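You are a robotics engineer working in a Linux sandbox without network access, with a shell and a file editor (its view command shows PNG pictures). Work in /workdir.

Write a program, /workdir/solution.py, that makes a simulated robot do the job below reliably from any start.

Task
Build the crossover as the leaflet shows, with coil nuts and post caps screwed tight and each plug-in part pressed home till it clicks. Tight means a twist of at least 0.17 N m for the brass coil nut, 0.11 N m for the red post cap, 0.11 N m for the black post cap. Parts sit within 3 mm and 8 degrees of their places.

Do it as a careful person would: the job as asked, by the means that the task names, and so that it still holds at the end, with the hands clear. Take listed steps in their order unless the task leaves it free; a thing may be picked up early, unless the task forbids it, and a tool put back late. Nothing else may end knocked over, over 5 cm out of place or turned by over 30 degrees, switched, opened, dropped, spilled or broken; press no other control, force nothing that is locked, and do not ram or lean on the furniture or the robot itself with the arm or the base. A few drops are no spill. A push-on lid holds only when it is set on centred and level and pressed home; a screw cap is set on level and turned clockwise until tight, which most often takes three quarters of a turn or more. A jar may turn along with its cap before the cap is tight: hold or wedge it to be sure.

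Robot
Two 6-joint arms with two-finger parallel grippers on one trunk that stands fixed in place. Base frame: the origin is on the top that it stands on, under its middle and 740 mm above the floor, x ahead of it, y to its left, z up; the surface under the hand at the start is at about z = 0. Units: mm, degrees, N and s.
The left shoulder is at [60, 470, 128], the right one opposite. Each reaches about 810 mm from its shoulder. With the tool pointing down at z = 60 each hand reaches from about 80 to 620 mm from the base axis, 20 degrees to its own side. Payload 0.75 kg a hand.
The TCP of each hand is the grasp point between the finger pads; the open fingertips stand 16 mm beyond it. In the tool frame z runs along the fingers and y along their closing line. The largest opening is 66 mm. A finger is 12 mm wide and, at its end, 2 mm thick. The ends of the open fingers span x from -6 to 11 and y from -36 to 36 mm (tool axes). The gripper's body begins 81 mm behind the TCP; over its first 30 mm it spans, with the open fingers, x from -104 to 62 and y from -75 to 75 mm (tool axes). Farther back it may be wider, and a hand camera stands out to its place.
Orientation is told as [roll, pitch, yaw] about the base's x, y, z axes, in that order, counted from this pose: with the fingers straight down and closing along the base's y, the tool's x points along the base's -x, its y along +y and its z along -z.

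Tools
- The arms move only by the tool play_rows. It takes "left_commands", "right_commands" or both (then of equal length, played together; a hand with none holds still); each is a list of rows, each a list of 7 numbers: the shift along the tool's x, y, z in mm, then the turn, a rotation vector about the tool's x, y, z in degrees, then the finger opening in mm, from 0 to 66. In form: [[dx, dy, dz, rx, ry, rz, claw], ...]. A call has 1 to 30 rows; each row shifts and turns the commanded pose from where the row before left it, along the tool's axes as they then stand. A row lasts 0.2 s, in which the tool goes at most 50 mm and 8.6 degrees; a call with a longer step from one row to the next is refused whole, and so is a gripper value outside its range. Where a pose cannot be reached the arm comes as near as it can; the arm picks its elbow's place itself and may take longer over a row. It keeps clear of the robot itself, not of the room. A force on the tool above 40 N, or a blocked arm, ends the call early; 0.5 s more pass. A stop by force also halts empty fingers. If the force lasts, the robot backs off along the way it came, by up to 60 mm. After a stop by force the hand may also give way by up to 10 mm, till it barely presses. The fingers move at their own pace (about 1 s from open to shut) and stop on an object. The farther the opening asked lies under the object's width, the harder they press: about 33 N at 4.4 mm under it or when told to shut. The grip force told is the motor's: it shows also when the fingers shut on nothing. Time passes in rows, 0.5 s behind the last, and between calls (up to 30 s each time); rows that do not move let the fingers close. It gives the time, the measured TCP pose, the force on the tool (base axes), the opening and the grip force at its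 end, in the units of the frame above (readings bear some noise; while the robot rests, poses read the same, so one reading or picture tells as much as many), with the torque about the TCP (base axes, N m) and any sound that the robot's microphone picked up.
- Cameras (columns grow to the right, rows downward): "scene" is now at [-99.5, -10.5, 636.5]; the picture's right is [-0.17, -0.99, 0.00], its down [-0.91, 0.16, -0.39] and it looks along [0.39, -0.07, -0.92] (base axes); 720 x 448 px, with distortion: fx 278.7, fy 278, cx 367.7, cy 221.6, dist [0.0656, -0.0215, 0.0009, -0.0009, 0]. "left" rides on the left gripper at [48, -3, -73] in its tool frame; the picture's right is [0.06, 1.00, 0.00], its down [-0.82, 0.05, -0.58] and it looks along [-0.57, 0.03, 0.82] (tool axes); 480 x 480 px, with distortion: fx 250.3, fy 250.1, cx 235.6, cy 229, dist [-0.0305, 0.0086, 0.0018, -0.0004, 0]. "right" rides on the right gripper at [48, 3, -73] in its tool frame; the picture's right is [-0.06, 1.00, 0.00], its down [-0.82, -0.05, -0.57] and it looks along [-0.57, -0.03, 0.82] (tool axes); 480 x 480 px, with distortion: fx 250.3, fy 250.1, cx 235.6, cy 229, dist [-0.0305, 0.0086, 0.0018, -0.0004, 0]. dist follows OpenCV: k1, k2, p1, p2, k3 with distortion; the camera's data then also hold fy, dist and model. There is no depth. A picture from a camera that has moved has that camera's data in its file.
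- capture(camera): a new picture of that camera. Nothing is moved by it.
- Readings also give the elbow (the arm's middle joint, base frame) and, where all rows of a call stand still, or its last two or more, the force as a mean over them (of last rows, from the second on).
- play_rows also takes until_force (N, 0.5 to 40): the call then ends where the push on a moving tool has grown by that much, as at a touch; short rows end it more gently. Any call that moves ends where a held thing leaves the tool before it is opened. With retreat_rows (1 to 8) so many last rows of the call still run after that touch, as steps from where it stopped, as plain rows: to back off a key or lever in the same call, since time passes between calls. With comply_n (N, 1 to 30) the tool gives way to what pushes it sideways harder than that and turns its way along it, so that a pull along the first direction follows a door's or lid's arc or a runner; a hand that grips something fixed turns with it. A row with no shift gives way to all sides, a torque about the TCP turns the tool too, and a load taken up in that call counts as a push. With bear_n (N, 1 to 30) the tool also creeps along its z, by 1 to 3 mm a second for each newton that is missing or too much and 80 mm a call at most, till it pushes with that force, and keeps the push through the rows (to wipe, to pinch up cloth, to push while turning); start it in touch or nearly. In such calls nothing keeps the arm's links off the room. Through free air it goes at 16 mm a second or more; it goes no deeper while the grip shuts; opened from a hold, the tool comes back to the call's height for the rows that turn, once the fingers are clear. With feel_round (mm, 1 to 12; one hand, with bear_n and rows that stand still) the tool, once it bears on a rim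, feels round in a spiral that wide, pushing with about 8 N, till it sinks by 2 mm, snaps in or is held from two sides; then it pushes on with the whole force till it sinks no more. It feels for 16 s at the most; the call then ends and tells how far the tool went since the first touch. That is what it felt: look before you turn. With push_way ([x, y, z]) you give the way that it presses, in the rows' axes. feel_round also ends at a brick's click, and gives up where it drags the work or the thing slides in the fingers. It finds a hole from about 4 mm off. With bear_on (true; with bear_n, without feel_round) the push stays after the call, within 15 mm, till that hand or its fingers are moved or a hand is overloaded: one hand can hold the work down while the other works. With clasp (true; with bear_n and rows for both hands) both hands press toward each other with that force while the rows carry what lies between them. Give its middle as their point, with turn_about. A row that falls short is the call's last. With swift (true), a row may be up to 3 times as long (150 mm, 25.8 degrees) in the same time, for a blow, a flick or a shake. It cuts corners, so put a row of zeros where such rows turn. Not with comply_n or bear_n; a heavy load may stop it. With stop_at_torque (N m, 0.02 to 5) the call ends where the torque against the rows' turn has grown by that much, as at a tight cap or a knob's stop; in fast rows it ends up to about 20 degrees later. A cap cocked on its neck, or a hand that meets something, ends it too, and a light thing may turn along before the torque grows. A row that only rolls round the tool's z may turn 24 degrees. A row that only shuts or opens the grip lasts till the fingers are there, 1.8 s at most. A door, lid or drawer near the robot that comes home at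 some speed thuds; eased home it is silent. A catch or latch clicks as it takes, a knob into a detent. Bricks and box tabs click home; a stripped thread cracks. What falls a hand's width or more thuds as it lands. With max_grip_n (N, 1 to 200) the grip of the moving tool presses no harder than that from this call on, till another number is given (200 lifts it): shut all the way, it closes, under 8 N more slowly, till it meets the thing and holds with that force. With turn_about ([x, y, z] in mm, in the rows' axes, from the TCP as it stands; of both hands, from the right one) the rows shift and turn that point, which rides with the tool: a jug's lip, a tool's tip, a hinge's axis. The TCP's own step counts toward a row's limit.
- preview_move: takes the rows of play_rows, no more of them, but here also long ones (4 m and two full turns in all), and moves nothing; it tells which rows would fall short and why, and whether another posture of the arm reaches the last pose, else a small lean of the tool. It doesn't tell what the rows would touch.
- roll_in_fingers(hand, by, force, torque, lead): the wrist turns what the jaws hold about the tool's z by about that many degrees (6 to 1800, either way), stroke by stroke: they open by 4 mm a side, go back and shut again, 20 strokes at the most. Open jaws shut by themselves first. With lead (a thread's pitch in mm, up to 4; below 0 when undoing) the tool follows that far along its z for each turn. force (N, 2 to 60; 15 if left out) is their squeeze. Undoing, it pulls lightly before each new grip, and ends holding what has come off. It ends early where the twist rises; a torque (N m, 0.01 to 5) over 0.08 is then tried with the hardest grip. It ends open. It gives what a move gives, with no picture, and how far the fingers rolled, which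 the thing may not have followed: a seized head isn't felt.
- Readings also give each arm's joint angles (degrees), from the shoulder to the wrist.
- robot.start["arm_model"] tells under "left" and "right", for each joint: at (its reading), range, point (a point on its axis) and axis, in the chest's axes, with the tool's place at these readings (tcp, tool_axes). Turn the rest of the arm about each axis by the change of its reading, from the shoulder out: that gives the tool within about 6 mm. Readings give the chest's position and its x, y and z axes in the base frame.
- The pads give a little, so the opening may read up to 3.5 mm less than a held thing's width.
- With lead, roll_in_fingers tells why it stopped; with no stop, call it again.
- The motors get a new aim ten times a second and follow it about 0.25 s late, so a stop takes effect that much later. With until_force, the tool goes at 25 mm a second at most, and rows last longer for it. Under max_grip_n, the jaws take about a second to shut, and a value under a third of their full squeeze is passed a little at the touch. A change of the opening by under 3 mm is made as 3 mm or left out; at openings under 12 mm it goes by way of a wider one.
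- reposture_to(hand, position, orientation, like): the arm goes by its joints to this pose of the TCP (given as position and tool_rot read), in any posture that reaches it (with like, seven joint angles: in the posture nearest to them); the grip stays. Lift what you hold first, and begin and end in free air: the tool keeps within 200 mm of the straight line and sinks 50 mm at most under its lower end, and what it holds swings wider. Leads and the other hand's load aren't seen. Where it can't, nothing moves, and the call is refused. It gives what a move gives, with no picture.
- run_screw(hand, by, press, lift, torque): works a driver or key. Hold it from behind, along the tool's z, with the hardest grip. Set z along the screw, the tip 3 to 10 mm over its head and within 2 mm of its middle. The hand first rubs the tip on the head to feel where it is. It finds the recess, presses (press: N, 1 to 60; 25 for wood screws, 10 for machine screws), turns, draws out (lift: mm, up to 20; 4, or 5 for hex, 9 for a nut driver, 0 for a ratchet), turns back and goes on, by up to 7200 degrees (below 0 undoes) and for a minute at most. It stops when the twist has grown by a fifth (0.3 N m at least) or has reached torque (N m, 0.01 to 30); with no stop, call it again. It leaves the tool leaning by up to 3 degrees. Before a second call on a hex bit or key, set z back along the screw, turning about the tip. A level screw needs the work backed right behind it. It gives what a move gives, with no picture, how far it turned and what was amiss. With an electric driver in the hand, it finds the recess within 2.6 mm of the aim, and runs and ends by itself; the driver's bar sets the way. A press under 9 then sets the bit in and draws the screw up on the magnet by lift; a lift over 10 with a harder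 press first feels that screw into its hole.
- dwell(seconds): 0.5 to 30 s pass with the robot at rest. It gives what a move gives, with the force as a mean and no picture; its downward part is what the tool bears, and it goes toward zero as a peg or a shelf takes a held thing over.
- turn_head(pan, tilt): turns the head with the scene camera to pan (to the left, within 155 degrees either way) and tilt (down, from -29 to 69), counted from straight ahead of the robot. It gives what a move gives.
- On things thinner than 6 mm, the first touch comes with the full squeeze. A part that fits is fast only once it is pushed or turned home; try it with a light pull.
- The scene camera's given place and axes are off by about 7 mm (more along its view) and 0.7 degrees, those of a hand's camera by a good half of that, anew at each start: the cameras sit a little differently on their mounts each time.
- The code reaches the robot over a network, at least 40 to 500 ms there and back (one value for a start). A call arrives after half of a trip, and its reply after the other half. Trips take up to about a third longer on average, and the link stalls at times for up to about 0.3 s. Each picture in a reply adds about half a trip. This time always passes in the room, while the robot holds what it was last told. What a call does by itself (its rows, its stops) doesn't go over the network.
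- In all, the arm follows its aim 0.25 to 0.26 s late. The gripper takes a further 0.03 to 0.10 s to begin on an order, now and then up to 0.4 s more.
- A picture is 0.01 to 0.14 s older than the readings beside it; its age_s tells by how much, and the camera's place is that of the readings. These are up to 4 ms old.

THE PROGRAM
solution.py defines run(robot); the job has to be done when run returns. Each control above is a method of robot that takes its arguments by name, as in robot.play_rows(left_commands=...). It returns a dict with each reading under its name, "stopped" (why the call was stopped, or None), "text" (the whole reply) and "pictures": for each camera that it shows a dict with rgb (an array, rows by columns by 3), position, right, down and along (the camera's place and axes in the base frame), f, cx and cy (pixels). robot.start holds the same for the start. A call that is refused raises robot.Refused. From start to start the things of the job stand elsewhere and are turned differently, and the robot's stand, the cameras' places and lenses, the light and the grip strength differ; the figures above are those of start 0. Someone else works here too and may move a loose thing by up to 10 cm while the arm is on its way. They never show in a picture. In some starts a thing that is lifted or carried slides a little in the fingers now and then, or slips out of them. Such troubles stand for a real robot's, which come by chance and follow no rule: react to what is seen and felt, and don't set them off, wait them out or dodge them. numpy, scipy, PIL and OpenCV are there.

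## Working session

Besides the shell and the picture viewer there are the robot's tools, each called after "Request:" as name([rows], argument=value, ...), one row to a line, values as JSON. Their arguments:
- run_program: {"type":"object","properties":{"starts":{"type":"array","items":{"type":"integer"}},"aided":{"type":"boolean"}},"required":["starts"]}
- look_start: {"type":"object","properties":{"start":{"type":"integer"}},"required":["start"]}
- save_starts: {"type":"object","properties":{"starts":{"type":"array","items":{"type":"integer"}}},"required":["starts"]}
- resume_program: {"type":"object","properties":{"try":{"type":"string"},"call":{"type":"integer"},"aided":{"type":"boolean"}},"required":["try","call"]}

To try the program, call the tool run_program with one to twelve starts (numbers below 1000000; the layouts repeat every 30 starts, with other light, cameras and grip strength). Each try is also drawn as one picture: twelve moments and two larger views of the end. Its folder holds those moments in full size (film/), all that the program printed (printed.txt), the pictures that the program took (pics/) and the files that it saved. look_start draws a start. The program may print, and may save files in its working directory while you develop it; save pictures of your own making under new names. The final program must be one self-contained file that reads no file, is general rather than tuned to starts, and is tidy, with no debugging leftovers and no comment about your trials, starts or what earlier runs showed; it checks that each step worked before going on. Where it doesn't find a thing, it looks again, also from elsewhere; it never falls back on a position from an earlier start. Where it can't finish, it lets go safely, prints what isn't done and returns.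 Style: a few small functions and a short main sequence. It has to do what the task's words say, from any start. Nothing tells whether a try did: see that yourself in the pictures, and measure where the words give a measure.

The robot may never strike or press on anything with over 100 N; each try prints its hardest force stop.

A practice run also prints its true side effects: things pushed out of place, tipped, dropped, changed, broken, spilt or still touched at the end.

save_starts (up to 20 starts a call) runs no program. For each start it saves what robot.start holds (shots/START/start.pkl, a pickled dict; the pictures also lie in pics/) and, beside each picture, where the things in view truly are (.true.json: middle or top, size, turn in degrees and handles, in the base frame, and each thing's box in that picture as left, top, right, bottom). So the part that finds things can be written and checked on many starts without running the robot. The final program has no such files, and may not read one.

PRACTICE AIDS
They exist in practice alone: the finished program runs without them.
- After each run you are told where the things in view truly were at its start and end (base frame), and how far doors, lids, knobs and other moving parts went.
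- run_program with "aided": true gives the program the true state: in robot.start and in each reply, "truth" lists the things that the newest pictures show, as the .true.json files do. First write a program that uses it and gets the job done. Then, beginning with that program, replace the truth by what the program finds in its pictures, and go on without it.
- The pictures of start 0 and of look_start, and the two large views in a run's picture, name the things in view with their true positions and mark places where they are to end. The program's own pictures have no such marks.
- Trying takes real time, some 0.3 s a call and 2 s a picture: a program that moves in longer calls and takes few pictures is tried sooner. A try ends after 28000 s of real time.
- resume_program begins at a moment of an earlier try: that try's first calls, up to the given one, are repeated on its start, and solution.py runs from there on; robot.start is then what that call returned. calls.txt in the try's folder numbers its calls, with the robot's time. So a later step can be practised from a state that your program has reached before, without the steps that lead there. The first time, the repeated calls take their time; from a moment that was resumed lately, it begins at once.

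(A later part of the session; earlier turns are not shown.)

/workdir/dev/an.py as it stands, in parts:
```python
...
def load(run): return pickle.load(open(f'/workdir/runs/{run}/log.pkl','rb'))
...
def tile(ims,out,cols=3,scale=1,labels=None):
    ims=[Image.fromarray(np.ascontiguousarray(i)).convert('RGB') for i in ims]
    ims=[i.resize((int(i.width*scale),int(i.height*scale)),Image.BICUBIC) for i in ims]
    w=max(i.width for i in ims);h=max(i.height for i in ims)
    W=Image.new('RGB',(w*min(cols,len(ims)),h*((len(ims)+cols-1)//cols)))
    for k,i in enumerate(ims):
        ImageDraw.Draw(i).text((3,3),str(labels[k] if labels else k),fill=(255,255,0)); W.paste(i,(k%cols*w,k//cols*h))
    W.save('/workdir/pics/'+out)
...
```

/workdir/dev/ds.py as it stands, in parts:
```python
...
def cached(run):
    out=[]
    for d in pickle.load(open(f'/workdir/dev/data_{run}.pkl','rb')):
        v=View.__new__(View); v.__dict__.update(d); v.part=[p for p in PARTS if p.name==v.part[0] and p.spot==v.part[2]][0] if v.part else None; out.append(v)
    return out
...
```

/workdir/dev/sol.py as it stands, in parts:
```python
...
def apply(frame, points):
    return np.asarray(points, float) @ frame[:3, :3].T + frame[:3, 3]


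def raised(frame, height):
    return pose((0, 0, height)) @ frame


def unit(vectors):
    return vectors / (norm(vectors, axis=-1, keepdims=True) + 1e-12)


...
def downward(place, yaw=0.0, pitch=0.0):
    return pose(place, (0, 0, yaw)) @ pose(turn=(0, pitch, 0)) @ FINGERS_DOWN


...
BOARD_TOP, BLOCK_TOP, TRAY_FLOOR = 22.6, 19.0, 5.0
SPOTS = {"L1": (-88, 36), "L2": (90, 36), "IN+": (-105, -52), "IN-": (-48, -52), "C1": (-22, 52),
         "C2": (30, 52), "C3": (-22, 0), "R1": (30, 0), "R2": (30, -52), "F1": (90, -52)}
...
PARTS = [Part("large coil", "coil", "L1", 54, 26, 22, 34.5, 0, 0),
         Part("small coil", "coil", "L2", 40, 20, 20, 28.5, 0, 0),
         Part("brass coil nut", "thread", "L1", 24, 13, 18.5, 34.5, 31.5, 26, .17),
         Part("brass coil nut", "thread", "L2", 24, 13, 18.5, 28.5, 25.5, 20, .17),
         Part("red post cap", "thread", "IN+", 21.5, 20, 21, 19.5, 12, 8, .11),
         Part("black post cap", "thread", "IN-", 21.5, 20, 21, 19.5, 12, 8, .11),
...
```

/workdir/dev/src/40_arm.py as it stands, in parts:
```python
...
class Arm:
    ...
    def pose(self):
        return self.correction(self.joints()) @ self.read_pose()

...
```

```bash
cd /workdir/dev; cat build.sh logwrap.py xtrace.py xaid.py xshort.py ds.py an.py
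```

```text
#!/bin/bash
# build.sh            -> final program;  build.sh exp.py -> program + experiment (its run() wins)
cd /workdir/dev; cat src/*.py > /workdir/solution.py
if [ -n "$1" ]; then cat logwrap.py "$@" >> /workdir/solution.py; fi
cat src/*.py > sol.py
python3 -m py_compile /workdir/solution.py && rm -rf /workdir/__pycache__

import pickle, time
np.set_printoptions(precision=2, suppress=True, linewidth=200)
LOG = []
_look = Arm.look
def look_logged(self, tag=""):
    view = _look(self)
    LOG.append(dict(kind="view", side=self.side, view=view.__dict__, tag=tag, clock=self.reading["clock"], truth=self.robot.last_truth if hasattr(self.robot, "last_truth") else None, mount=self.mount))
    return view
Arm.look = look_logged
class Spy:
    def __init__(self, robot):
        self._r = robot; self.start = robot.start; self.Refused = robot.Refused; self.last_truth = robot.start.get("truth"); self.n = 0
    def __getattr__(self, name):
        f = getattr(self._r, name)
        def g(**k):
            r = f(**k); self.n += 1
            if r.get("truth"): self.last_truth = r["truth"]
            if name != "capture": LOG.append(dict(kind=name, n=self.n, args=k, reply={a: b for a, b in r.items() if a not in ("pictures", "truth")}))
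            return r
        return g
def savelog():
    for e in LOG:
        if e["kind"] == "view": e["view"] = dict(e["view"]); e["view"]["rgb"] = e["view"]["rgb"].astype("u1")
    pickle.dump(LOG, open("log.pkl", "wb"))
def truth(robot, name, k=0):
    return [t for t in robot.last_truth if t["name"] == name][k]
STD = ("clock", "left_", "right_", "chest", "head", "left joints", "right joints")
def extra(r):
    return " | ".join(l for l in r["text"].split("\n") if not l.startswith(STD))
def say(arm, tag):
    r = arm.reading; p = arm.pose()
    print(f"[{arm.robot.n}] {tag}: p", p[:3, 3], "z-axis", np.degrees(p[:2, 2]), "F", arm.get("contact_force"), "M", arm.get("moment"), "gap", arm.get("finger_gap"), arm.get("grip_force"), "j7", arm.joints()[5], r["stopped"], extra(r))
import functools, traceback
def nowtruth(name=None):
    return [t for t in ROBOT.last_truth or [] if name is None or t['name']==name]
def tframe(t,part,yaw0=None):
    c=apply(TOWORLD,t['centre']); z=t['foot_top_z'][0]+(12 if part.kind=='plug' else 0)
    yaw=(t['yaw'])%180 if part.kind=='plug' else 0
    return pose((c[0],c[1],z),(0,0,yaw))
def fmt(x):
    if isinstance(x,np.ndarray) and x.shape==(4,4): return str(np.round(untwist(x),1))
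    if isinstance(x,Part): return x.name+'/'+x.spot
    if isinstance(x,Fit): return 'fit %.2f %.0f '%(x.share,x.count)+fmt(x.frame)
    if isinstance(x,Arm): return x.side[0]
    if isinstance(x,(Bench,View)): return ''
    return str(np.round(x,1)) if isinstance(x,(np.ndarray,float)) else str(x)
STAGE=['']; CUR=[None]
def traced(f,show=True):
    @functools.wraps(f)
    def g(*a,**k):
        STAGE.append(f.__name__)
        for x in a:
            if isinstance(x,Part): CUR[0]=x
        try:
            r=f(*a,**k)
            if show: print(f'[{ROBOT.n}]',' '*len(STAGE),f.__name__,*[fmt(x) for x in a if isinstance(x,(Arm,Part))],'->',fmt(r))
            return r
        finally: STAGE.pop()
    return g
_look2=Arm.look
def look_staged(self,tag=''):
    v=_look2(self,'/'.join(STAGE[2:])); LOG[-1]['part']=tuple(CUR[0] or ()); LOG[-1]['n']=ROBOT.n
    if ROBOT.last_truth: watch(self)
    return v
Arm.look=look_staged
LAST={}
def watch(arm):
    for t in nowtruth():
        if 'tilt' not in t or t['name']=='brass coil nut' or (CUR[0] and t['name']==CUR[0].name and arm.get('grip_force')>5): LAST.pop(t['name'],None); continue
        o=LAST.get(t['name'])
        if o and (norm(np.subtract(o['centre'],t['centre']))>2.5 or abs(o['tilt']-t['tilt'])>3): print('      !! MOVED',t['name'],o['centre'],'->',t['centre'],'yaw',o['yaw'],t['yaw'],'tilt',t['tilt'],STAGE[2:])
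        LAST[t['name']]=t
_play=Arm.play
def play_logged(self,rows,**o):
    r=_play(self,rows,**o); LOG[-1].update(aim=self.aim.copy(),side=self.side,pose=self.pose(),stage='/'.join(STAGE[2:]))
    x=[l for l in extra(r).split(' | ') if l]
    if r['stopped'] or x: print(f'[{ROBOT.n}]      ** {STAGE[-1]}',r['stopped'],x)
    return r
Arm.play=play_logged
_press=Arm.press
def press_logged(self,goal,force,**o):
    r=_press(self,goal,force,**o); print(f'[{ROBOT.n}]        press {force} off',self.pose()[:3,3]-goal[:3,3],'F',self.get('contact_force')); return r
Arm.press=press_logged
_roll=Arm.roll
def roll_logged(self,angle,rate,*a,**o):
    w=self.wound(); r=_roll(self,angle,rate,*a,**o)
    if self.get('grip_force')>5: print(f'[{ROBOT.n}]        roll {self.wound()-w:.0f} to {self.wound():.0f} p',apply(inv(BENCH.board),self.pose()[:3,3])-spot(CUR[0].spot,CUR[0].grasp),'Mz',self.get('moment')[2],'gap',self.get('finger_gap'))
    return r
Arm.roll=roll_logged
ARMS=[]
def mark(tag):
    LOG.append(dict(kind='mark',tag=tag,n=ROBOT.n,ncalls=ROBOT.calls,arms=[{k:(v.copy() if hasattr(v,'copy') else v) for k,v in a.__dict__.items() if k not in('robot','reading')} for a in ARMS[:2]],world=(BENCH.board,TOWORLD),
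        bench={k:v for k,v in BENCH.__dict__.items() if k not in('left','right')},
        readings=[{k:v for k,v in a.reading.items() if k not in('pictures','truth')} for a in ARMS[:2]])); print('MARK',tag,ROBOT.n,'t=%.0f'%max(a.reading['clock'] for a in ARMS))
def restore(run,tag):
    global TOWORLD,BENCH
    m=[e for e in pickle.load(open(f'/workdir/runs/{run}/log.pkl','rb')) if e['kind']=='mark' and e['tag']==tag][0]
    BENCH=Bench.__new__(Bench); BENCH.__dict__.update(m['bench']); TOWORLD=m['world'][1]; ROBOT.n=m['n']
    for d,r in zip(m['arms'],m['readings']):
        a=Arm.__new__(Arm); a.__dict__.update(d); a.robot=ROBOT; a.reading=r; ARMS.append(a)
    BENCH.left,BENCH.right=ARMS
def begin(robot,resume=None):
    global ROBOT,BENCH,TOWORLD
    ROBOT=Spy(robot); ROBOT.calls=0
    for n in TRACE: globals()[n]=traced(globals()[n])
    for n in QUIET: globals()[n]=traced(globals()[n],False)
    for k in FASTEN: FASTEN[k]=globals()[FASTEN[k].__name__]
    if resume: restore(*resume); return BENCH
    ARMS[:]=Arm(ROBOT,'left'),Arm(ROBOT,'right')
    tb=[t for t in robot.start.get('truth',[]) if t['name']=='crossover board']
    BENCH=Bench(*ARMS); TOWORLD=np.eye(4)
    tb=nowtruth('crossover board') or tb
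    if tb: TOWORLD=BENCH.board@inv(pose((*tb[0]['centre'][:2],BOARD_TOP),(0,0,-90)))
    LOG.append(dict(kind='world',toworld=TOWORLD,board=BENCH.board)); print('board',BENCH.board[:3,3],[a.offsets for a in ARMS])
    return BENCH
_see=Bench.see_board
def see_logged(self,view):
    b=self.board; f=_see(self,view); LOG.append(dict(kind='board',before=b,after=self.board,fit=tuple(f)))
    t=nowtruth('crossover board')
    print('          board %.2f %.0f'%(f.share,f.count),'moved',untwist(inv(b)@self.board)[[0,1,2,5]],'vs truth',self.board[:2,3]-apply(TOWORLD,t[0]['centre'])[:2] if t else ''); return f
Bench.see_board=see_logged
TRACE=['search','pick','engage','set_down','tighten','install']
QUIET=['carry','sight','regrip','screw_home','click_home','slide_home','let_go','travel']
def spot_part(view,part,near,reach):
    c=[(norm(tframe(t,part)[:2,3]-near[:2]),t) for t in nowtruth(part.name) if t['foot_top_z'][0]<26]
    c=[x for x in c if x[0]<reach]
    if not c: return None
    t=min(c,key=lambda x:x[0])[1]
    if t['tilt']>5: print('      !! TILTED',t); raise SystemExit
    return tframe(t,part)
def refit_part(view,part,frame):
    return spot_part(view,part,frame[:3,3],8)
def refit_held(view,part,held):
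    f=view.tool@held
    t=min(nowtruth(part.name),key=lambda t:norm(tframe(t,part)[:3,3]-f[:3,3]),default=None)
    if t is None: print('      !! held not seen'); return held
    g=tframe(t,part); g[2,3]=(t['foot_top_z'][0]+t['foot_top_z'][1])/2-part.height/2+(6 if part.kind=='plug' else 0)
    d=apply(inv(view.tool),g[:3,3])-held[:3,3]
    print('          held off',d,'tilt',t['tilt'],'gap',view.gap,'!! SLID' if norm(d)>2 or t['tilt']>2 else '')
    if norm(d)>2: return pose(d*(1,0,1))@held
    return held
def run(robot):
    try:
        bench=begin(robot)
        for i,part in enumerate(PARTS):
            mark('p%d'%i); install(bench,part)
        park(bench.left); park(bench.right)
    except BaseException: traceback.print_exc(file=__import__('sys').stdout)
    finally: savelog()
def screw_home(bench, arm, part, held):
    angle = 160 - arm.wound(); arm.roll(angle, 22, angle / 360)
    regrip(bench, arm, part, part.rest - .6)
class Tilted(BaseException): pass
def run(robot):
    try:
        bench=begin(robot)
        for i,part in enumerate(PARTS):
            mark('p%d'%i)
            try: install(bench,part)
            except (SystemExit,Trouble) as e: print('!! SKIPPED',part.name,e)
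        park(bench.left); park(bench.right)
    except BaseException: traceback.print_exc(file=__import__('sys').stdout)
    finally: savelog(); print('\n'*3000)
from an import *
import sol
from sol import *
np.set_printoptions(precision=2,suppress=True,linewidth=170)
def dataset(run):
    L=load(run); W=[e for e in L if e['kind']=='world']; W=W[0]['toworld'] if W else np.eye(4); out=[]; board=None
    for e in L:
        if e['kind']=='world': board=e['board']
        if e['kind']=='board': board=e['after']
        if e['kind']=='view':
            v=View.__new__(View); v.__dict__.update(e['view']); v.u8=v.rgb; v.side=e['side']; v.tag=e['tag']; v.truth=e['truth']; v.mount=e['mount']; v.n=e.get('n'); v.run=run; v.W=W; v.board=board
            v.open=v.open.astype('u1')
            v.part=[p for p in PARTS if e.get('part') and p.name==e['part'][0] and p.spot==e['part'][2]]; v.part=v.part[0] if v.part else None; out.append(v)
    return out
def live(v):
    w=View.__new__(View); w.__dict__.update(v.__dict__); w.rgb=v.u8.astype('f4'); w.open=v.open.astype('f4'); return w
def tframes(v,part):
    out=[]
    for t in v.truth or []:
        if t['name']==part.name:
            c=apply(v.W,t['centre']); z=np.mean(t['foot_top_z'])-part.height/2+(6 if part.kind=='plug' else 0)
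            out.append(pose((c[0],c[1],z),(0,0,t['yaw']%180 if part.kind=='plug' else 0)))
    return out
def tframe(v,part=None):
    f=tframes(v,part or v.part)
    return min(f,key=lambda f:norm(f[:3,3]-v.tool[:3,3])) if f else None
def crop(v,frame,h,size=200,im=None,scale=1):
    c=np.round(v.pixels(frame,[(0,0,h/2)])[0]*scale).astype(int); im=v.u8 if im is None else im; s=int(size*scale/2)
    im=cv2.copyMakeBorder(im,s,s,s,s,0); c=np.clip(c,0,int(479*scale)); return im[c[1]:c[1]+2*s,c[0]:c[0]+2*s]
RUNS=['025_start3','026_start5','026_start22','026_start19','026_start12','026_start8','026_start4']
def cached(run):
    out=[]
    for d in pickle.load(open(f'/workdir/dev/data_{run}.pkl','rb')):
        v=View.__new__(View); v.__dict__.update(d); v.part=[p for p in PARTS if p.name==v.part[0] and p.spot==v.part[2]][0] if v.part else None; out.append(v)
    return out
def good(v):
    return not ((v.run=='026_start4' and v.n>340) or (v.run=='026_start8' and v.n>79 and v.part.spot in('L2','C1','C3')))
import pickle, numpy as np, cv2, glob
from scipy.spatial.transform import Rotation as Rot
from PIL import Image, ImageDraw
def load(run): return pickle.load(open(f'/workdir/runs/{run}/log.pkl','rb'))
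def K(p): return np.array([[p['f'],0,p['cx']],[0,p['fy'],p['cy']],[0,0,1]])
def camR(p):
    U,_,V=np.linalg.svd(np.array([p['right'],p['down'],p['along']]).T); return U@V
def proj(p,R,t,P):
    c=(np.asarray(P,float)-t)@R
    x,y=c[...,0]/c[...,2],c[...,1]/c[...,2]; k1,k2,p1,p2,k3=p['dist']; r=x*x+y*y
    g=1+k1*r+k2*r*r
    return np.stack([p['f']*(x*g+2*p1*x*y+p2*(r+2*x*x))+p['cx'],p['fy']*(y*g+p1*(r+2*y*y)+2*p2*x*y)+p['cy']],-1)
def ortho(p,R,t,c,z,s=3,W=150,H=105):
    u=np.arange(-W*s,W*s+1)/s; v=np.arange(H*s,-H*s-1,-1)/s
    U,V=np.meshgrid(u,v); P=np.stack([c[0]+V,c[1]-U,np.full_like(U,z)],-1)
    q=proj(p,R,t,P).astype('f4'); q[((P-t)@R)[...,2]<10]=-1
    return cv2.remap(p['rgb'],q[...,0],q[...,1],cv2.INTER_CUBIC)
def tile(ims,out,cols=3,scale=1,labels=None):
    ims=[Image.fromarray(np.ascontiguousarray(i)).convert('RGB') for i in ims]
    ims=[i.resize((int(i.width*scale),int(i.height*scale)),Image.BICUBIC) for i in ims]
    w=max(i.width for i in ims);h=max(i.height for i in ims)
    W=Image.new('RGB',(w*min(cols,len(ims)),h*((len(ims)+cols-1)//cols)))
    for k,i in enumerate(ims):
        ImageDraw.Draw(i).text((3,3),str(labels[k] if labels else k),fill=(255,255,0)); W.paste(i,(k%cols*w,k//cols*h))
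    W.save('/workdir/pics/'+out)
class FakeRobot:
    def __init__(s,n): s.start=pickle.load(open(f'/workdir/shots/{n}/start.pkl','rb'))
def views(run,cls):
    out=[]
    for e in load(run):
        if e['kind']=='view':
            v=cls.__new__(cls); v.__dict__.update(e['view']); v.rgb=v.rgb.astype('f4'); v.side=e['side']; v.tag=e['tag']; v.truth=e['truth']; v.mount=e['mount']; v.clock=e['clock']; out.append(v)
    return out
def draw(v,pts,col=(255,0,255),im=None,scale=1,gamma=.7):
    if im is None: im=cv2.resize((255*(v.rgb/255)**gamma).astype('u1'),None,fx=scale,fy=scale,interpolation=cv2.INTER_CUBIC)
    for q in np.asarray(pts).reshape(-1,2):
        x,y=np.round((q+.5)*scale-.5).astype(int)
        if 0<=x<im.shape[1] and 0<=y<im.shape[0]: cv2.circle(im,(x,y),1 if scale>1.5 else 0,col,-1)
    return im
```

```bash
cd /workdir/dev; cat k3.py k4.py; ls ../runs; ls ../runs/025_start3 ../runs/025_start3/pics | head -40; du -sh ../runs; df -h /workdir | tail -1
```

```text
from ds import *
import time
V=[v for r in RUNS for v in cached(r) if v.part and v.tag in('pick','search') and good(v)]
R={}; t0=time.time(); n=0; bad=[]
for i,v in enumerate(V):
    if v.tag=="pick": continue
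    w=live(v); near=apply(v.tool,(0,0,0))
    for part in {p.name:p for p in PARTS}.values():
        if v.tag=='pick' and part.name!=v.part.name: continue
        if (part.kind=='plug')!=(v.part.kind=='plug'): continue
        fit=spot_part(w,v.board,part,near,200 if v.tag=='search' else 20); n+=1
        T=[f for f in tframes(v,part) if f[2,3]<24 and floor_at(v.board,part,f[:3,3]) is not None and not(part.kind=='plug' and f[2,3]>21) and norm(f[:2,3]-near[:2])<(200 if v.tag=='search' else 20)]
        e=min([norm(f[:2,3]-fit.frame[:2,3]) for f in T],default=99) if fit else 99
        key=(part.name,v.tag,'hit' if e<4 else 'miss' if T else 'absent')
        R.setdefault(key,[]).append((fit.share if fit else 0,fit.whole if fit else 0,e))
        if key[2]=='miss' or (key[2]=='absent' and fit and fit.whole>.6): bad.append((w,part,fit,key))
print((time.time()-t0)/n)
for k in sorted(R):
    a=np.array(R[k]); print(k,len(a),'share',np.percentile(a[:,0],[0,50,90,100]),"whole",np.percentile(a[:,1],[0,50,100]),'err',np.percentile(a[:,2],[50,100]) if k[2]=='hit' else '')
ims=[draw(w,w.pixels(fit.frame,part_outline(w,fit.frame,LOOKS[part.name])[:,:3]) if fit else []) for w,part,fit,key in bad[:16]]
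if ims: tile(ims,'t1.png',4,.9,[str(b[3])+' %.2f'%(b[2].share if b[2] else 0) for b in bad]); print(len(bad))
from ds import *
for r in RUNS[:6]:
  V=[v for v in cached(r) if v.part and good(v)]
  for i,v in enumerate(V):
    if v.tag=='pick' and V[i+1].tag!='pick' and 'sight' in V[i+1].tag:
        part=v.part; f=tframe(v); f[2,3]=19 if part.kind=='plug' else 5 if f[2,3]<15 else 22.6
        h=[fit_part(live(u),part,f,(3,3,.5,.2,.2,3)) for u in V[i-2:i+1]]
        held=inv(v.tool)@h[-1].frame; out=''
        for u in V[i+1:i+3]:
            fit=fit_part(live(u),part,u.tool@held,(1.5,1.5,1.5,.5,2,2)); d=untwist(inv(u.tool@held)@fit.frame); out+=' | %.2f '%fit.whole+str(np.round(d,1))+' y %.1f'%(inv(u.tool)@fit.frame)[1,3]
        print(r[9:],'%-9s'%part.name[:9],' '.join('%.2f'%x.whole for x in h),np.round(h[0].frame[:3,3]-h[2].frame[:3,3],1),'z %.1f'%(h[2].frame[2,3]-f[2,3]),out)
002_start1
004_start0
005_start0
005_start3
005_start5
006_start0
007_start3
007_start5
008_start3
008_start5
009_start3
010_start3
011_start3
012_start0
012_start5
012_start7
013_start5
014_start5
015_start5
016_start5
017_start3
018_start3
019_start3
020_start3
021_start3
022_start3
023_start3
024_start3
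025_start3
026_start12
026_start19
026_start22
026_start4
026_start5
026_start8
../runs/025_start3:
calls.txt
film
film.png
log.pkl
pics
printed.txt
solution.py

../runs/025_start3/pics:
000_left.json
000_left.png
000_right.json
000_right.png
000_scene.json
000_scene.png
003_left.json
003_left.png
006_left.json
006_left.png
008_left.json
008_left.png
011_left.json
011_left.png
013_left.json
013_left.png
016_left.json
016_left.png
018_left.json
018_left.png
022_right.json
022_right.png
025_right.json
025_right.png
027_right.json
027_right.png
030_right.json
030_right.png
032_right.json
032_right.png
2.4G	../runs
/dev/vda        252G  4.8G   77G   6% /
```

View /workdir/start0/pics/000_scene.png

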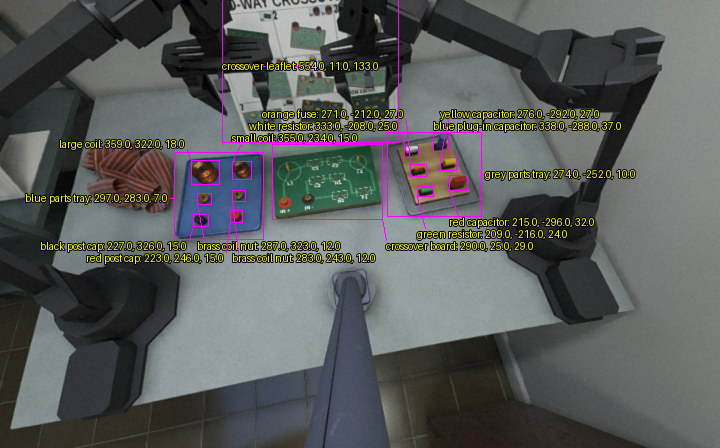

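View /workdir/runs/025_start3/film.png

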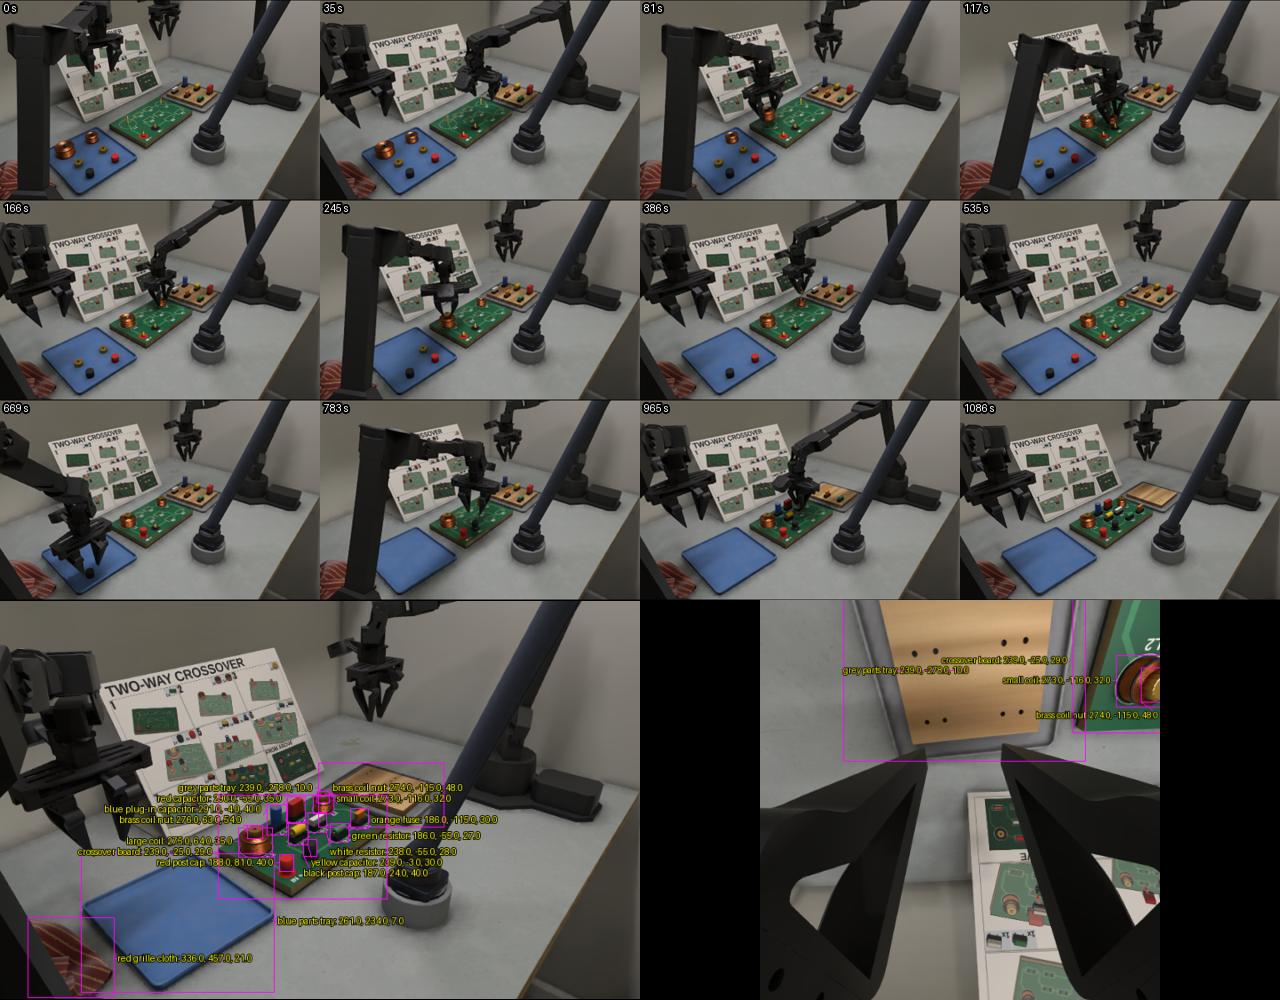

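```bash
cd /workdir/dev; cat > m1.py <<'E'
from ds import *
V=[v for v in cached('026_start5') if v.part]
ims=[];lab=[]
for name in ['large coil','brass coil nut','red post cap','yellow capacitor']:
    W=[v for v in V if v.part.name==name]
    W=W[:6]
    for v in W: ims.append(v.u8); lab.append(v.tag)
    ims+= [np.zeros((480,480,3),'u1')]*(6-len(W)); lab+=['']*(6-len(W))
tile(ims,'t1.png',6,.62,lab)
E
python3 m1.py; head -c 5000 ../runs/025_start3/printed.txt
```

```text
board [230.44 -32.51  22.6 ] [array([ 0.  ,  0.06, -0.23, -4.84,  0.13, -0.08]), array([ 0.  ,  0.05,  0.  , -0.95, -2.59, -7.82])]
MARK p0 29 t=45
[32]     search l large coil/L1 -> [314.4 262.5   5.    0.    0.    0. ]
[42]     pick l large coil/L1 -> [   0.4    0.    22.6    0.  -179.9    0. ]
          board 0.73 460 moved [-0.34 -0.47 -0.45 -0.01] vs truth [-0.47  0.34]
          held off [ 0.79 -0.72  0.17] tilt 1 gap 53.0 
          board 0.69 376 moved [0.27 0.15 0.19 0.01] vs truth [-0.32  0.07]
          held off [ 0.68 -0.7   0.31] tilt 1 gap 53.0 
[54]        press 3 off [ 0.39  0.81 -0.11] F [2.6, -2.0, 0.5]
[54]     engage l large coil/L1 -> [   0.4    0.    22.6    0.  -179.9    0. ]
[55]        press 3 off [0.42 0.9  0.04] F [0.5, -3.4, 0.1]
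[58]    install large coil/L1 -> None
MARK p1 58 t=88
[61]     search l small coil/L2 -> [306.4 175.5   5.    0.    0.    0. ]
[71]     pick l small coil/L2 -> [   0.5    0.    20.5    0.1 -179.9    0.2]
          board 0.68 643 moved [-0.13  0.18  0.03  0.03] vs truth [-0.13  0.2 ]
          held off [ 1.05 -0.2   0.11] tilt 1 gap 39.0 
          board 0.71 428 moved [ 0.2  -0.08  0.24  0.01] vs truth [-0.21 -0.01]
          held off [0.97 0.21 0.22] tilt 1 gap 39.0 
[76]        press 2 off [ 1.16  1.07 -0.39] F [-0.4, 1.2, 8.1]
[78]     set_down l small coil/L2 -> None
[81]     search r small coil/L2 -> [212.4  -6.5  22.    0.    0.    0. ]
[101]     pick r small coil/L2 -> [  0.    0.   20.9   0.1 179.9   0.1]
          board 0.74 408 moved [-0.2  -0.01 -0.16  0.01] vs truth [-0.22  0.19]
          held off [0.32 0.06 0.28] tilt 0 gap 39.0 
          board 0.73 361 moved [ 0.15  0.1   0.3  -0.07] vs truth [-0.13  0.04]
          held off [ 0.09 -0.62  0.16] tilt 0 gap 39.0 
[108]        press 3 off [-0.18 -0.6  -2.18] F [1.8, 3.2, 1.7]
[108]     engage r small coil/L2 -> [  0.    0.   20.9   0.1 179.9   0.1]
[109]        press 3 off [-0.25 -0.57 -0.34] F [1.3, 1.5, 10.9]
[112]    install small coil/L2 -> None
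MARK p2 112 t=170
[115]     search l brass coil nut/L1 -> [243.4 267.5   5.    0.    0.    0. ]
[124]     pick l brass coil nut/L1 -> [  -0.2    0.    19.1   -0.4 -179.9    0.2]
          board 0.72 453 moved [-0.03 -0.18 -0.57  0.03] vs truth [-0.31  0.07]
          held off [ 1.76  0.15 -0.01] tilt 0 gap 23.8 
          board 0.72 396 moved [0.01 0.16 0.2  0.01] vs truth [-0.15  0.06]
          held off [ 1.57 -0.36  0.19] tilt 1 gap 23.8 
[133]        press 3 off [0.76 0.37 1.31] F [-0.5, 1.2, 10.2]
[133]     engage l brass coil nut/L1 -> [  -0.2    0.    19.1   -0.4 -179.9    0.2]
[134]        roll 221 to 160 p [-0.94 -1.23 31.59] Mz 0.02 gap 23.4
          board 0.69 295 moved [-0.24 -0.35 -0.13  0.19] vs truth [-0.5   0.29]
[142]        roll 319 to 159 p [ 0.3   0.65 30.38] Mz 0.05 gap 23.8
          board 0.69 298 moved [0.07 0.22 0.07 0.01] vs truth [-0.28  0.22]
[151]        roll 320 to 160 p [ 0.   0.4 28.7] Mz 0.05 gap 23.8
          board 0.70 295 moved [-0.13 -0.16  0.13 -0.01] vs truth [-0.44  0.35]
[159]        roll 320 to 160 p [ 0.28 -0.19 28.18] Mz -0.02 gap 23.8
          board 0.68 286 moved [ 0.26 -0.27  0.06 -0.  ] vs truth [-0.7   0.09]
[165]        roll 320 to 160 p [-0.16 -0.12 27.84] Mz 0.04 gap 23.4
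          board 0.68 285 moved [-0.07  0.49 -0.05  0.04] vs truth [-0.22  0.17]
[172]        roll 319 to 159 p [-0.15 -0.26 26.93] Mz 0.02 gap 23.0
          board 0.68 280 moved [-0.12 -0.12 -0.03 -0.05] vs truth [-0.34  0.29]
[182]        roll 320 to 160 p [-0.07 -0.16 25.94] Mz 0.04 gap 22.6
          board 0.69 282 moved [ 0.03 -0.27  0.04 -0.01] vs truth [-0.61  0.26]
[188]      ** screw_home stopped in row 5 (left hand): the torque grew by the amount asked; the commanded pose is now the measured one ['stopped in row 5 (left hand): the torque grew by the amount asked; the commanded pose is now the measured one']
[188]        roll 29 to -131 p [-0.44  0.26 26.17] Mz -0.21 gap 22.6
[189]        roll 0 to -131 p [-0.44  0.26 26.17] Mz 0.2 gap 22.6
[190]        roll 2 to -129 p [-0.43  0.35 26.27] Mz 0.29 gap 22.6
[191]        roll 2 to -127 p [-0.43  0.35 26.27] Mz 0.36 gap 22.6
[191]      tighten l brass coil nut/L1 -> True
[195]    install brass coil nut/L1 -> None
MARK p3 195 t=330
[198]     search l brass coil nut/L2 -> [235.4 188.5   5.    0.    0.    0. ]
[210]     pick l brass coil nut/L2 -> [   0.1    0.    19.1    0.1 -180.     0.2]
          board 0.74 665 moved [-0.32  0.09  0.05 -0.  ] vs truth [-0.52  0.58]
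          held off [ 0.14 -0.63  0.01] tilt 0 gap 23.8 
          board 0.76 412 moved [ 0.34  0.23 -0.06 -0.06] vs truth [-0.28  0.24]
          held off [ 0.58 -0.57 -0.24] tilt 1 gap 23.8 
[215]        press 2 off [ 6.01  0.54 -0.48] F [0.2, -0.6, 9.8]
[217]     set_down l brass coil nut/L2 -> None
[220]     search r brass coil nut/L2 -> [221.4  -5.5  22.    0.    0.    0. ]
[230]     pick r brass coil nut/L2 -> [   1.2    0.    18.6    0.  -179.8    0. ]
          board 0.75 420 moved [ 0.06 -0.15  0.11
```

View /workdir/pics/t1.png

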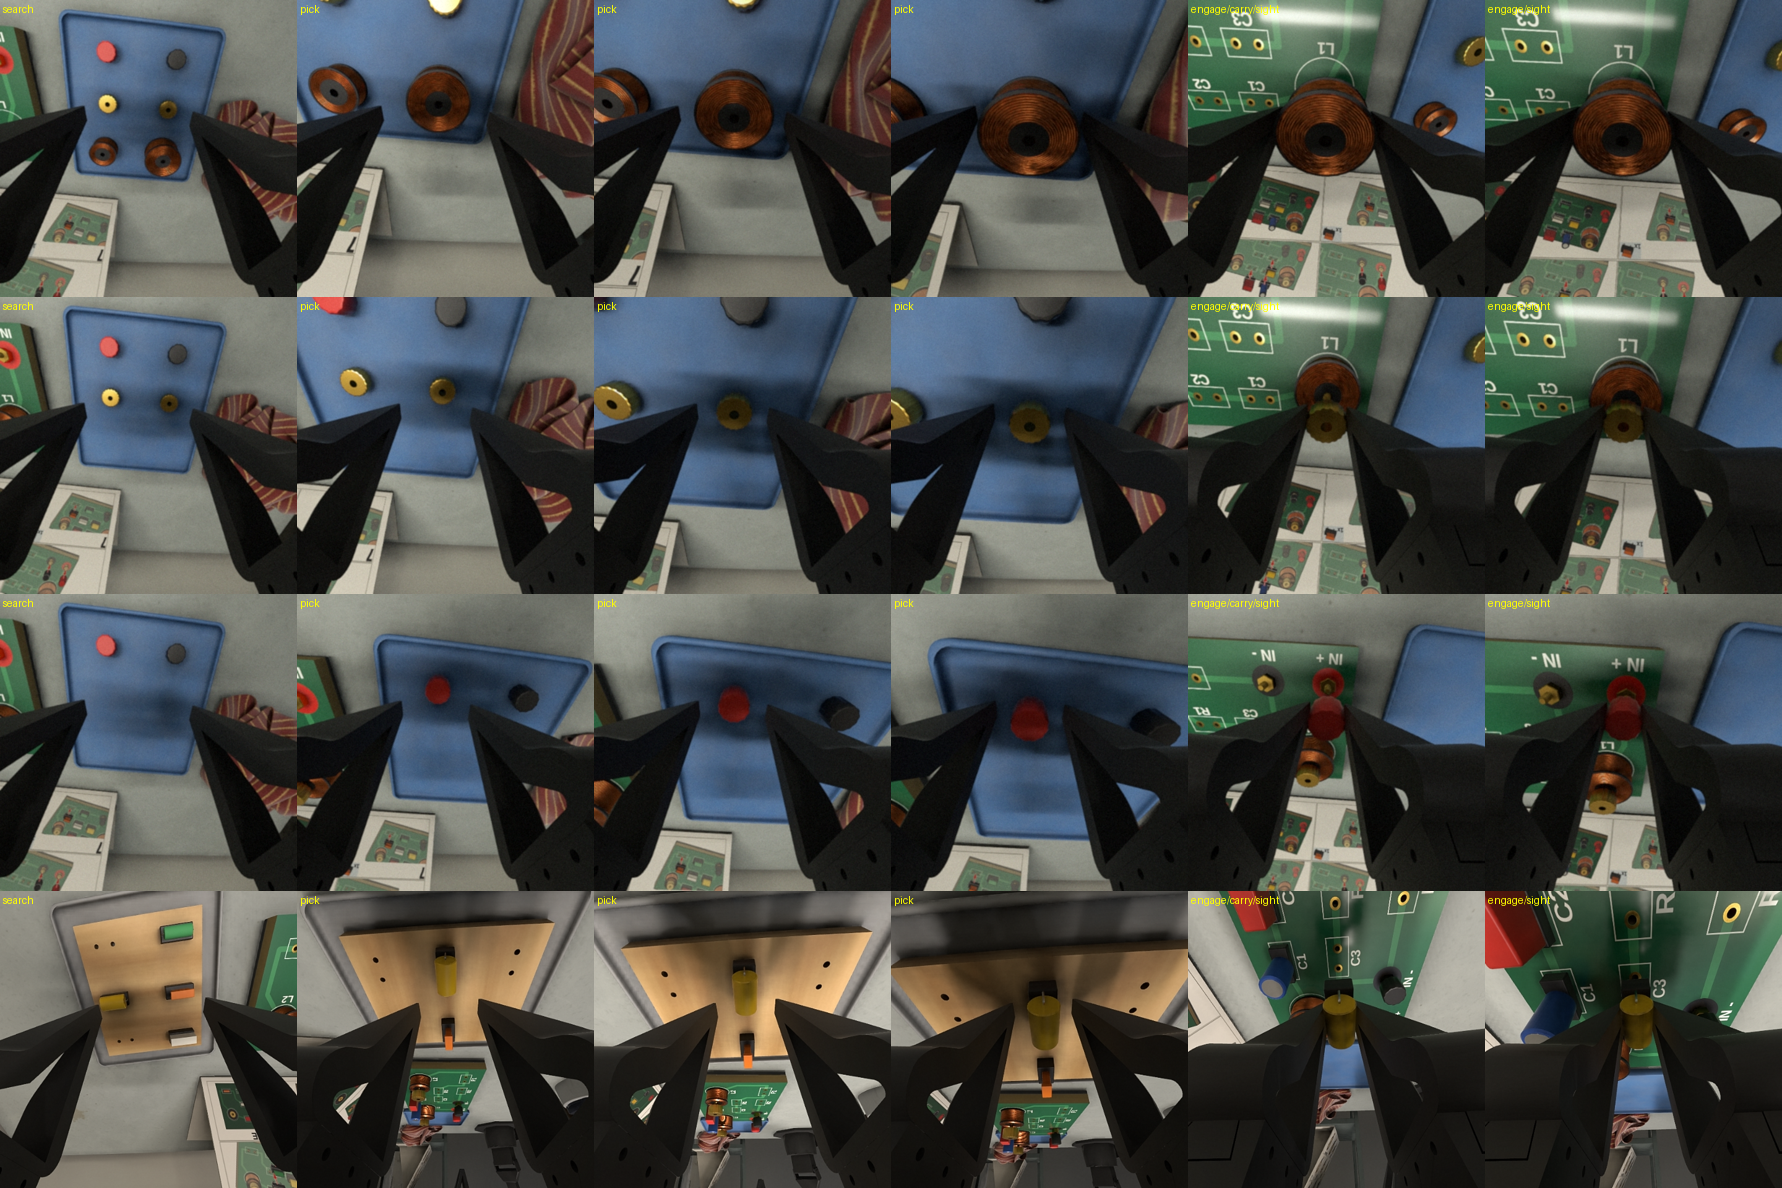

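```bash
cd /workdir/dev; cat > r1.py <<'E'
from ds import *
import json
sh=np.array([60,-470,128.])
def geo(target):
    w=apply(target,(0,0,-200))-sh
    rise=np.arctan2(w[2],norm(w[:2]))+np.arccos(min(1,norm(w)/606))
    return norm(w),303*np.cos(rise)*unit(w[:2])[1]
for s in range(30):
    T=json.load(open(f'/workdir/shots/{s}/pics/000_scene.true.json')); T=T if isinstance(T,list) else T['things']
    b=[t for t in T if t['name']=='crossover board'][0]; B=pose((*b['centre'][:2],BOARD_TOP),(0,0,-90)); out=''
    for p in PARTS[6:]:
        t=[t for t in T if t['name']==p.name]
        if not t: out+=' | %-16s'%'?'; continue
        t=t[0]; f=pose((*t['centre'][:2],19),(0,0,t['yaw']%180)); pl=B@pose((*SPOTS[p.spot],0),(0,0,180))
        ok=[]
        for lean in range(-30,31,3):
            h=downward((0,0,p.grasp),0,lean); g=[geo(raised(x@h,z-(x@h)[2,3])) for x in(f,pl) for z in (40,111)]
            if max(a for a,_ in g)<590 and min(a for _,a in g)>-33: ok.append(lean)
        out+=' | %4d %-11s'%(t['yaw'],(min(ok),max(ok)) if ok else 'NONE')
    print('%2d'%s,b['centre'][:2],out)
E
python3 r1.py; grep -h "\*\*" ../runs/026_start4/printed.txt ../runs/026_start8/printed.txt | cut -c1-330 | grep -v "snap" | head -12; grep -h "board 0" ../runs/02[56]_start{3,5,22,19,12}/printed.txt 2>/dev/null| awk '{print $2,$3}' | sort -n | head -8; grep -B14 "tighten l .* cap" ../runs/025_start3/printed.txt | cut -c1-120
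```

```text
 0 [290.0, 25.0]  |  -86 (-30, -9)   |  -86 (3, 3)      |  -86 (-30, -3)   |  -86 (-30, 12)   |  -86 (-27, 18)   |  -86 (-30, 30)  
 1 [290.0, 25.0]  |  -79 (-30, -9)   |  -79 (-30, 3)    |  -79 (-30, -3)   |  -79 (-30, 12)   |  -79 (-30, 18)   |  -79 (-30, 30)  
 2 [290.0, 25.0]  |  -81 (-30, -9)   |  -81 (-30, 3)    |  -81 (-30, -3)   |  -81 (-30, 12)   |  -81 (-30, 18)   |  -81 (-30, 30)  
 3 [240.0, -25.0]  |  -87 (-30, 12)   |  -87 (18, 30)    |  -87 (-30, 18)   |  -87 (-30, 30)   |  -87 (-3, 30)    |  -87 (-30, 30)  
 4 [240.0, 25.0]  |  -83 (-30, -3)   |  -83 NONE        |  -83 (-30, 3)    |  -83 (-30, 18)   |  -83 (-9, 24)    |  -83 (-30, 30)  
 5 [340.0, 25.0]  |  -85 (-30, -18)  |  -85 (-30, -6)   |  -85 (-30, -9)   |  -85 (-30, 6)    |  -85 (-30, 12)   |  -85 (-30, 30)  
 6 [290.0, 25.0]  |  -86 (-30, -9)   |  -86 (-3, 3)     |  -86 (-30, -3)   |  -86 (-30, 12)   |  -86 (-30, 18)   |  -86 (-30, 30)  
 7 [290.0, 25.0]  |  -88 (-30, -9)   |  -88 (-6, 3)     |  -88 (-30, -3)   |  -88 (-30, 12)   |  -88 (-30, 18)   |  -88 (-30, 30)  
 8 [340.0, -25.0]  |  -84 (-30, -6)   |  -84 (-30, 9)    |  -84 (-30, 3)    |  -84 (-30, 21)   |  -84 (-30, 30)   |  -84 (-30, 30)  
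 9 [340.0, 25.0]  |  -86 (-30, -18)  |  -86 (-30, -6)   |  -86 (-30, -9)   |  -86 (-30, 6)    |  -86 (-30, 12)   |  -86 (-30, 30)  
10 [290.0, 25.0]  |  -93 (-30, -9)   |  -93 (-3, 3)     |  -93 (-30, -3)   |  -93 (-30, 12)   |  -93 (-30, 18)   |  -93 (-30, 30)  
11 [290.0, 25.0]  |  -94 (-30, -9)   |  -94 (-9, 3)     |  -94 (-30, -3)   |  -94 (-30, 12)   |  -94 (-30, 18)   |  -94 (-30, 30)  
12 [290.0, 25.0]  | -104 (-30, -9)   | -104 (-6, 3)     | -104 (-30, -3)   | -104 (-30, 12)   | -104 (-30, 18)   | -104 (-30, 30)  
13 [290.0, 25.0]  |  -96 (-30, -9)   |  -96 (3, 3)      |  -96 (-30, -3)   |  -96 (-30, 12)   |  -96 (-24, 18)   |  -96 (-30, 30)  
14 [340.0, -25.0]  |  -94 (-30, -6)   |  -94 (-30, 9)    |  -94 (-30, 3)    |  -94 (-30, 21)   |  -94 (-30, 30)   |  -94 (-30, 30)  
15 [240.0, 25.0]  |  -98 (-30, -3)   |  -98 NONE        |  -98 (3, 3)      |  -98 (-30, 18)   |  -98 (-9, 24)    |  -98 (-24, 30)  
16 [340.0, 25.0]  |  -93 (-30, -18)  |  -93 (-30, -6)   |  -93 (-30, -9)   |  -93 (-30, 6)    |  -93 (-30, 12)   |  -93 (-30, 30)  
17 [290.0, 25.0]  |  -93 (-30, -9)   |  -93 (0, 3)      |  -93 (-30, -3)   |  -93 (-30, 12)   |  -93 (-30, 18)   |  -93 (-30, 30)  
18 [340.0, 25.0]  |  -95 (-30, -18)  |  -95 (-30, -6)   |  -95 (-30, -9)   |  -95 (-30, 6)    |  -95 (-30, 12)   |  -95 (-30, 30)  
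19 [290.0, 25.0]  | -106 (-30, -9)   | -106 (3, 3)      | -106 (-30, -3)   | -106 (-30, 12)   | -106 (-24, 18)   | -106 (-30, 30)  
20 [340.0, -25.0]  |  -84 (-30, -6)   |  -84 (-30, 9)    |  -84 (-30, 3)    |  -84 (-30, 21)   |  -84 (-30, 30)   |  -84 (-30, 30)  
21 [340.0, -25.0]  |  -89 (-30, -6)   |  -89 (-30, 9)    |  -89 (-30, 3)    |  -89 (-30, 21)   |  -89 (-30, 30)   |  -89 (-30, 30)  
22 [290.0, -75.0]  |  -92 (-30, 21)   |  -92 (-30, 30)   |  -92 (-30, 30)   |  -92 (-30, 30)   |  -92 (3, 30)     |  -92 (-30, 30)  
23 [290.0, 25.0]  | -104 (-30, -9)   | -104 (0, 3)      | -104 (-30, -3)   | -104 (-30, 12)   | -104 (-30, 18)   | -104 (-30, 30)  
24 [290.0, 25.0]  |  -90 (-30, -9)   |  -90 (0, 3)      |  -90 (-30, -3)   |  -90 (-30, 12)   |  -90 (-30, 18)   |  -90 (-30, 30)  
25 [240.0, 25.0]  |  -90 (-30, -3)   |  -90 (9, 12)     |  -90 (-6, 3)     |  -90 (-30, 18)   |  -90 (-15, 24)   |  -90 (-30, 30)  
26 [290.0, 25.0]  |  -88 (-30, -9)   |  -88 (-3, 3)     |  -88 (-30, -3)   |  -88 (-30, 12)   |  -88 (-30, 18)   |  -88 (-30, 30)  
27 [240.0, -25.0]  |  -83 (-30, 12)   |  -83 (21, 30)    |  -83 (-30, 18)   |  -83 (-30, 30)   |  -83 (0, 30)     |  -83 (-30, 30)  
28 [290.0, 25.0]  |  -93 (-30, -9)   |  -93 (0, 3)      |  -93 (-30, -3)   |  -93 (-30, 12)   |  -93 (-30, 18)   |  -93 (-30, 30)  
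29 [290.0, 25.0]  |  -90 (-30, -9)   |  -90 (3, 3)      |  -90 (-30, -3)   |  -90 (-30, 12)   |  -90 (-30, 18)   |  -90 (-30, 30)  
[331]      ** travel stopped in row 16 (right hand): the arm was blocked (upper arm on something outside); the commanded pose is now the measured one ['the right upper arm leant on something, up to 36 N', 'hardest press of base, trunk or arm so far: 36 N', 'stops so far: 1', 'stopped in row 16 (right hand): the arm was blocked (
[333]      ** pick None ['the right upper arm leant on something, up to 12 N', 'hardest press of base, trunk or arm so far: 36 N', 'stops so far: 1']
[335]      ** pick None ['hardest press of base, trunk or arm so far: 36 N', 'stops so far: 1']
[336]      ** pick None ['hardest press of base, trunk or arm so far: 36 N', 'stops so far: 1']
[337]      ** pick None ['hardest press of base, trunk or arm so far: 36 N', 'stops so far: 1']
[339]      ** pick None ['hardest press of base, trunk or arm so far: 36 N', 'stops so far: 1']
[340]      ** pick None ['hardest press of base, trunk or arm so far: 36 N', 'stops so far: 1']
[341]      ** travel stopped in row 5 (right hand): the arm was blocked (upper arm on something outside); the commanded pose is now the measured one ['the right upper arm leant on something, up to 46 N', 'hardest press of base, trunk or arm so far: 40 N', 'stops so far: 2', 'stopped in row 5 (right hand): the arm was blocked (up
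[343]      ** carry None ['hardest press of base, trunk or arm so far: 40 N', 'stops so far: 2']
[345]      ** engage None ['hardest press of base, trunk or arm so far: 40 N', 'stops so far: 2']
[346]      ** engage None ['hardest press of base, trunk or arm so far: 40 N', 'stops so far: 2']
[347]      ** engage None ['hardest press of base, trunk or arm so far: 40 N', 'stops so far: 2']
0.49 288
0.50 319
0.50 321
0.50 332
0.50 348
0.51 318
0.51 330
0.51 335
          board 0.63 159 moved [0.01 0.14 0.18 0.02] vs truth [-0.16 -0.37]
[350]        roll 319 to 159 p [-0.09  0.19 15.7 ] Mz 0.06 gap 21.1
          board 0.63 171 moved [-0.18 -0.16 -0.13  0.01] vs truth [-0.31 -0.19]
[360]        roll 319 to 160 p [-0.14  0.1  15.03] Mz 0.04 gap 21.1
          board 0.64 168 moved [ 0.06 -0.11  0.04 -0.04] vs truth [-0.42 -0.25]
[367]        roll 319 to 159 p [-0.34 -0.06 13.78] Mz -0.01 gap 20.7
          board 0.64 163 moved [ 0.22  0.    0.27 -0.04] vs truth [-0.42 -0.46]
[374]      ** screw_home stopped in row 14 (left hand): the torque grew by the amount asked; the commanded pose is now t
[374]        roll 150 to -9 p [-0.57 -0.05 12.98] Mz -0.22 gap 20.3
[375]        roll 0 to -9 p [-0.57 -0.05 12.98] Mz 0.16 gap 20.3
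[376]        roll 2 to -7 p [-0.57 -0.05 12.98] Mz 0.19 gap 20.3
[377]        roll 3 to -4 p [-0.57 -0.05 12.98] Mz 0.19 gap 20.3
[378]        roll 2 to -2 p [-0.57 -0.05 12.98] Mz 0.25 gap 20.3
[379]        roll 2 to 0 p [-0.57 -0.05 12.98] Mz 0.32 gap 20.3
[379]      tighten l red post cap/IN+ -> True
--
          board 0.75 336 moved [ 0.13 -0.12 -0.03 -0.03] vs truth [-0.25 -0.09]
[427]        roll 320 to 160 p [-0.46 -0.34 13.46] Mz 0.0 gap 21.1
          board 0.74 314 moved [-0.22 -0.16 -0.14 -0.02] vs truth [-0.4   0.13]
[436]        roll 320 to 160 p [ 0.14  0.51 13.5 ] Mz -0.02 gap 20.7
          board 0.74 323 moved [-0.51 -0.04  0.21 -0.09] vs truth [-0.44  0.65]
[445]      ** screw_home stopped in row 15 (left hand): the torque grew by the amount asked; the commanded pose is now t
[445]        roll 151 to -8 p [ 0.71  0.44 13.23] Mz -0.19 gap 20.3
[446]        roll 0 to -8 p [ 0.61  0.45 13.13] Mz 0.16 gap 20.3
[447]        roll 2 to -6 p [ 0.61  0.45 13.13] Mz 0.18 gap 20.3
[448]        roll 3 to -3 p [ 0.61  0.45 13.13] Mz 0.17 gap 20.3
[449]        roll 2 to -1 p [ 0.61  0.45 13.13] Mz 0.19 gap 20.3
[450]        roll 3 to 2 p [ 0.61  0.35 13.13] Mz 0.19 gap 20.3
[451]        roll 2 to 4 p [ 0.61  0.35 13.13] Mz 0.35 gap 20.3
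[452]        roll 2 to 6 p [ 0.4   0.26 13.13] Mz 0.47 gap 20.3
[452]      tighten l black post cap/IN- -> True
```

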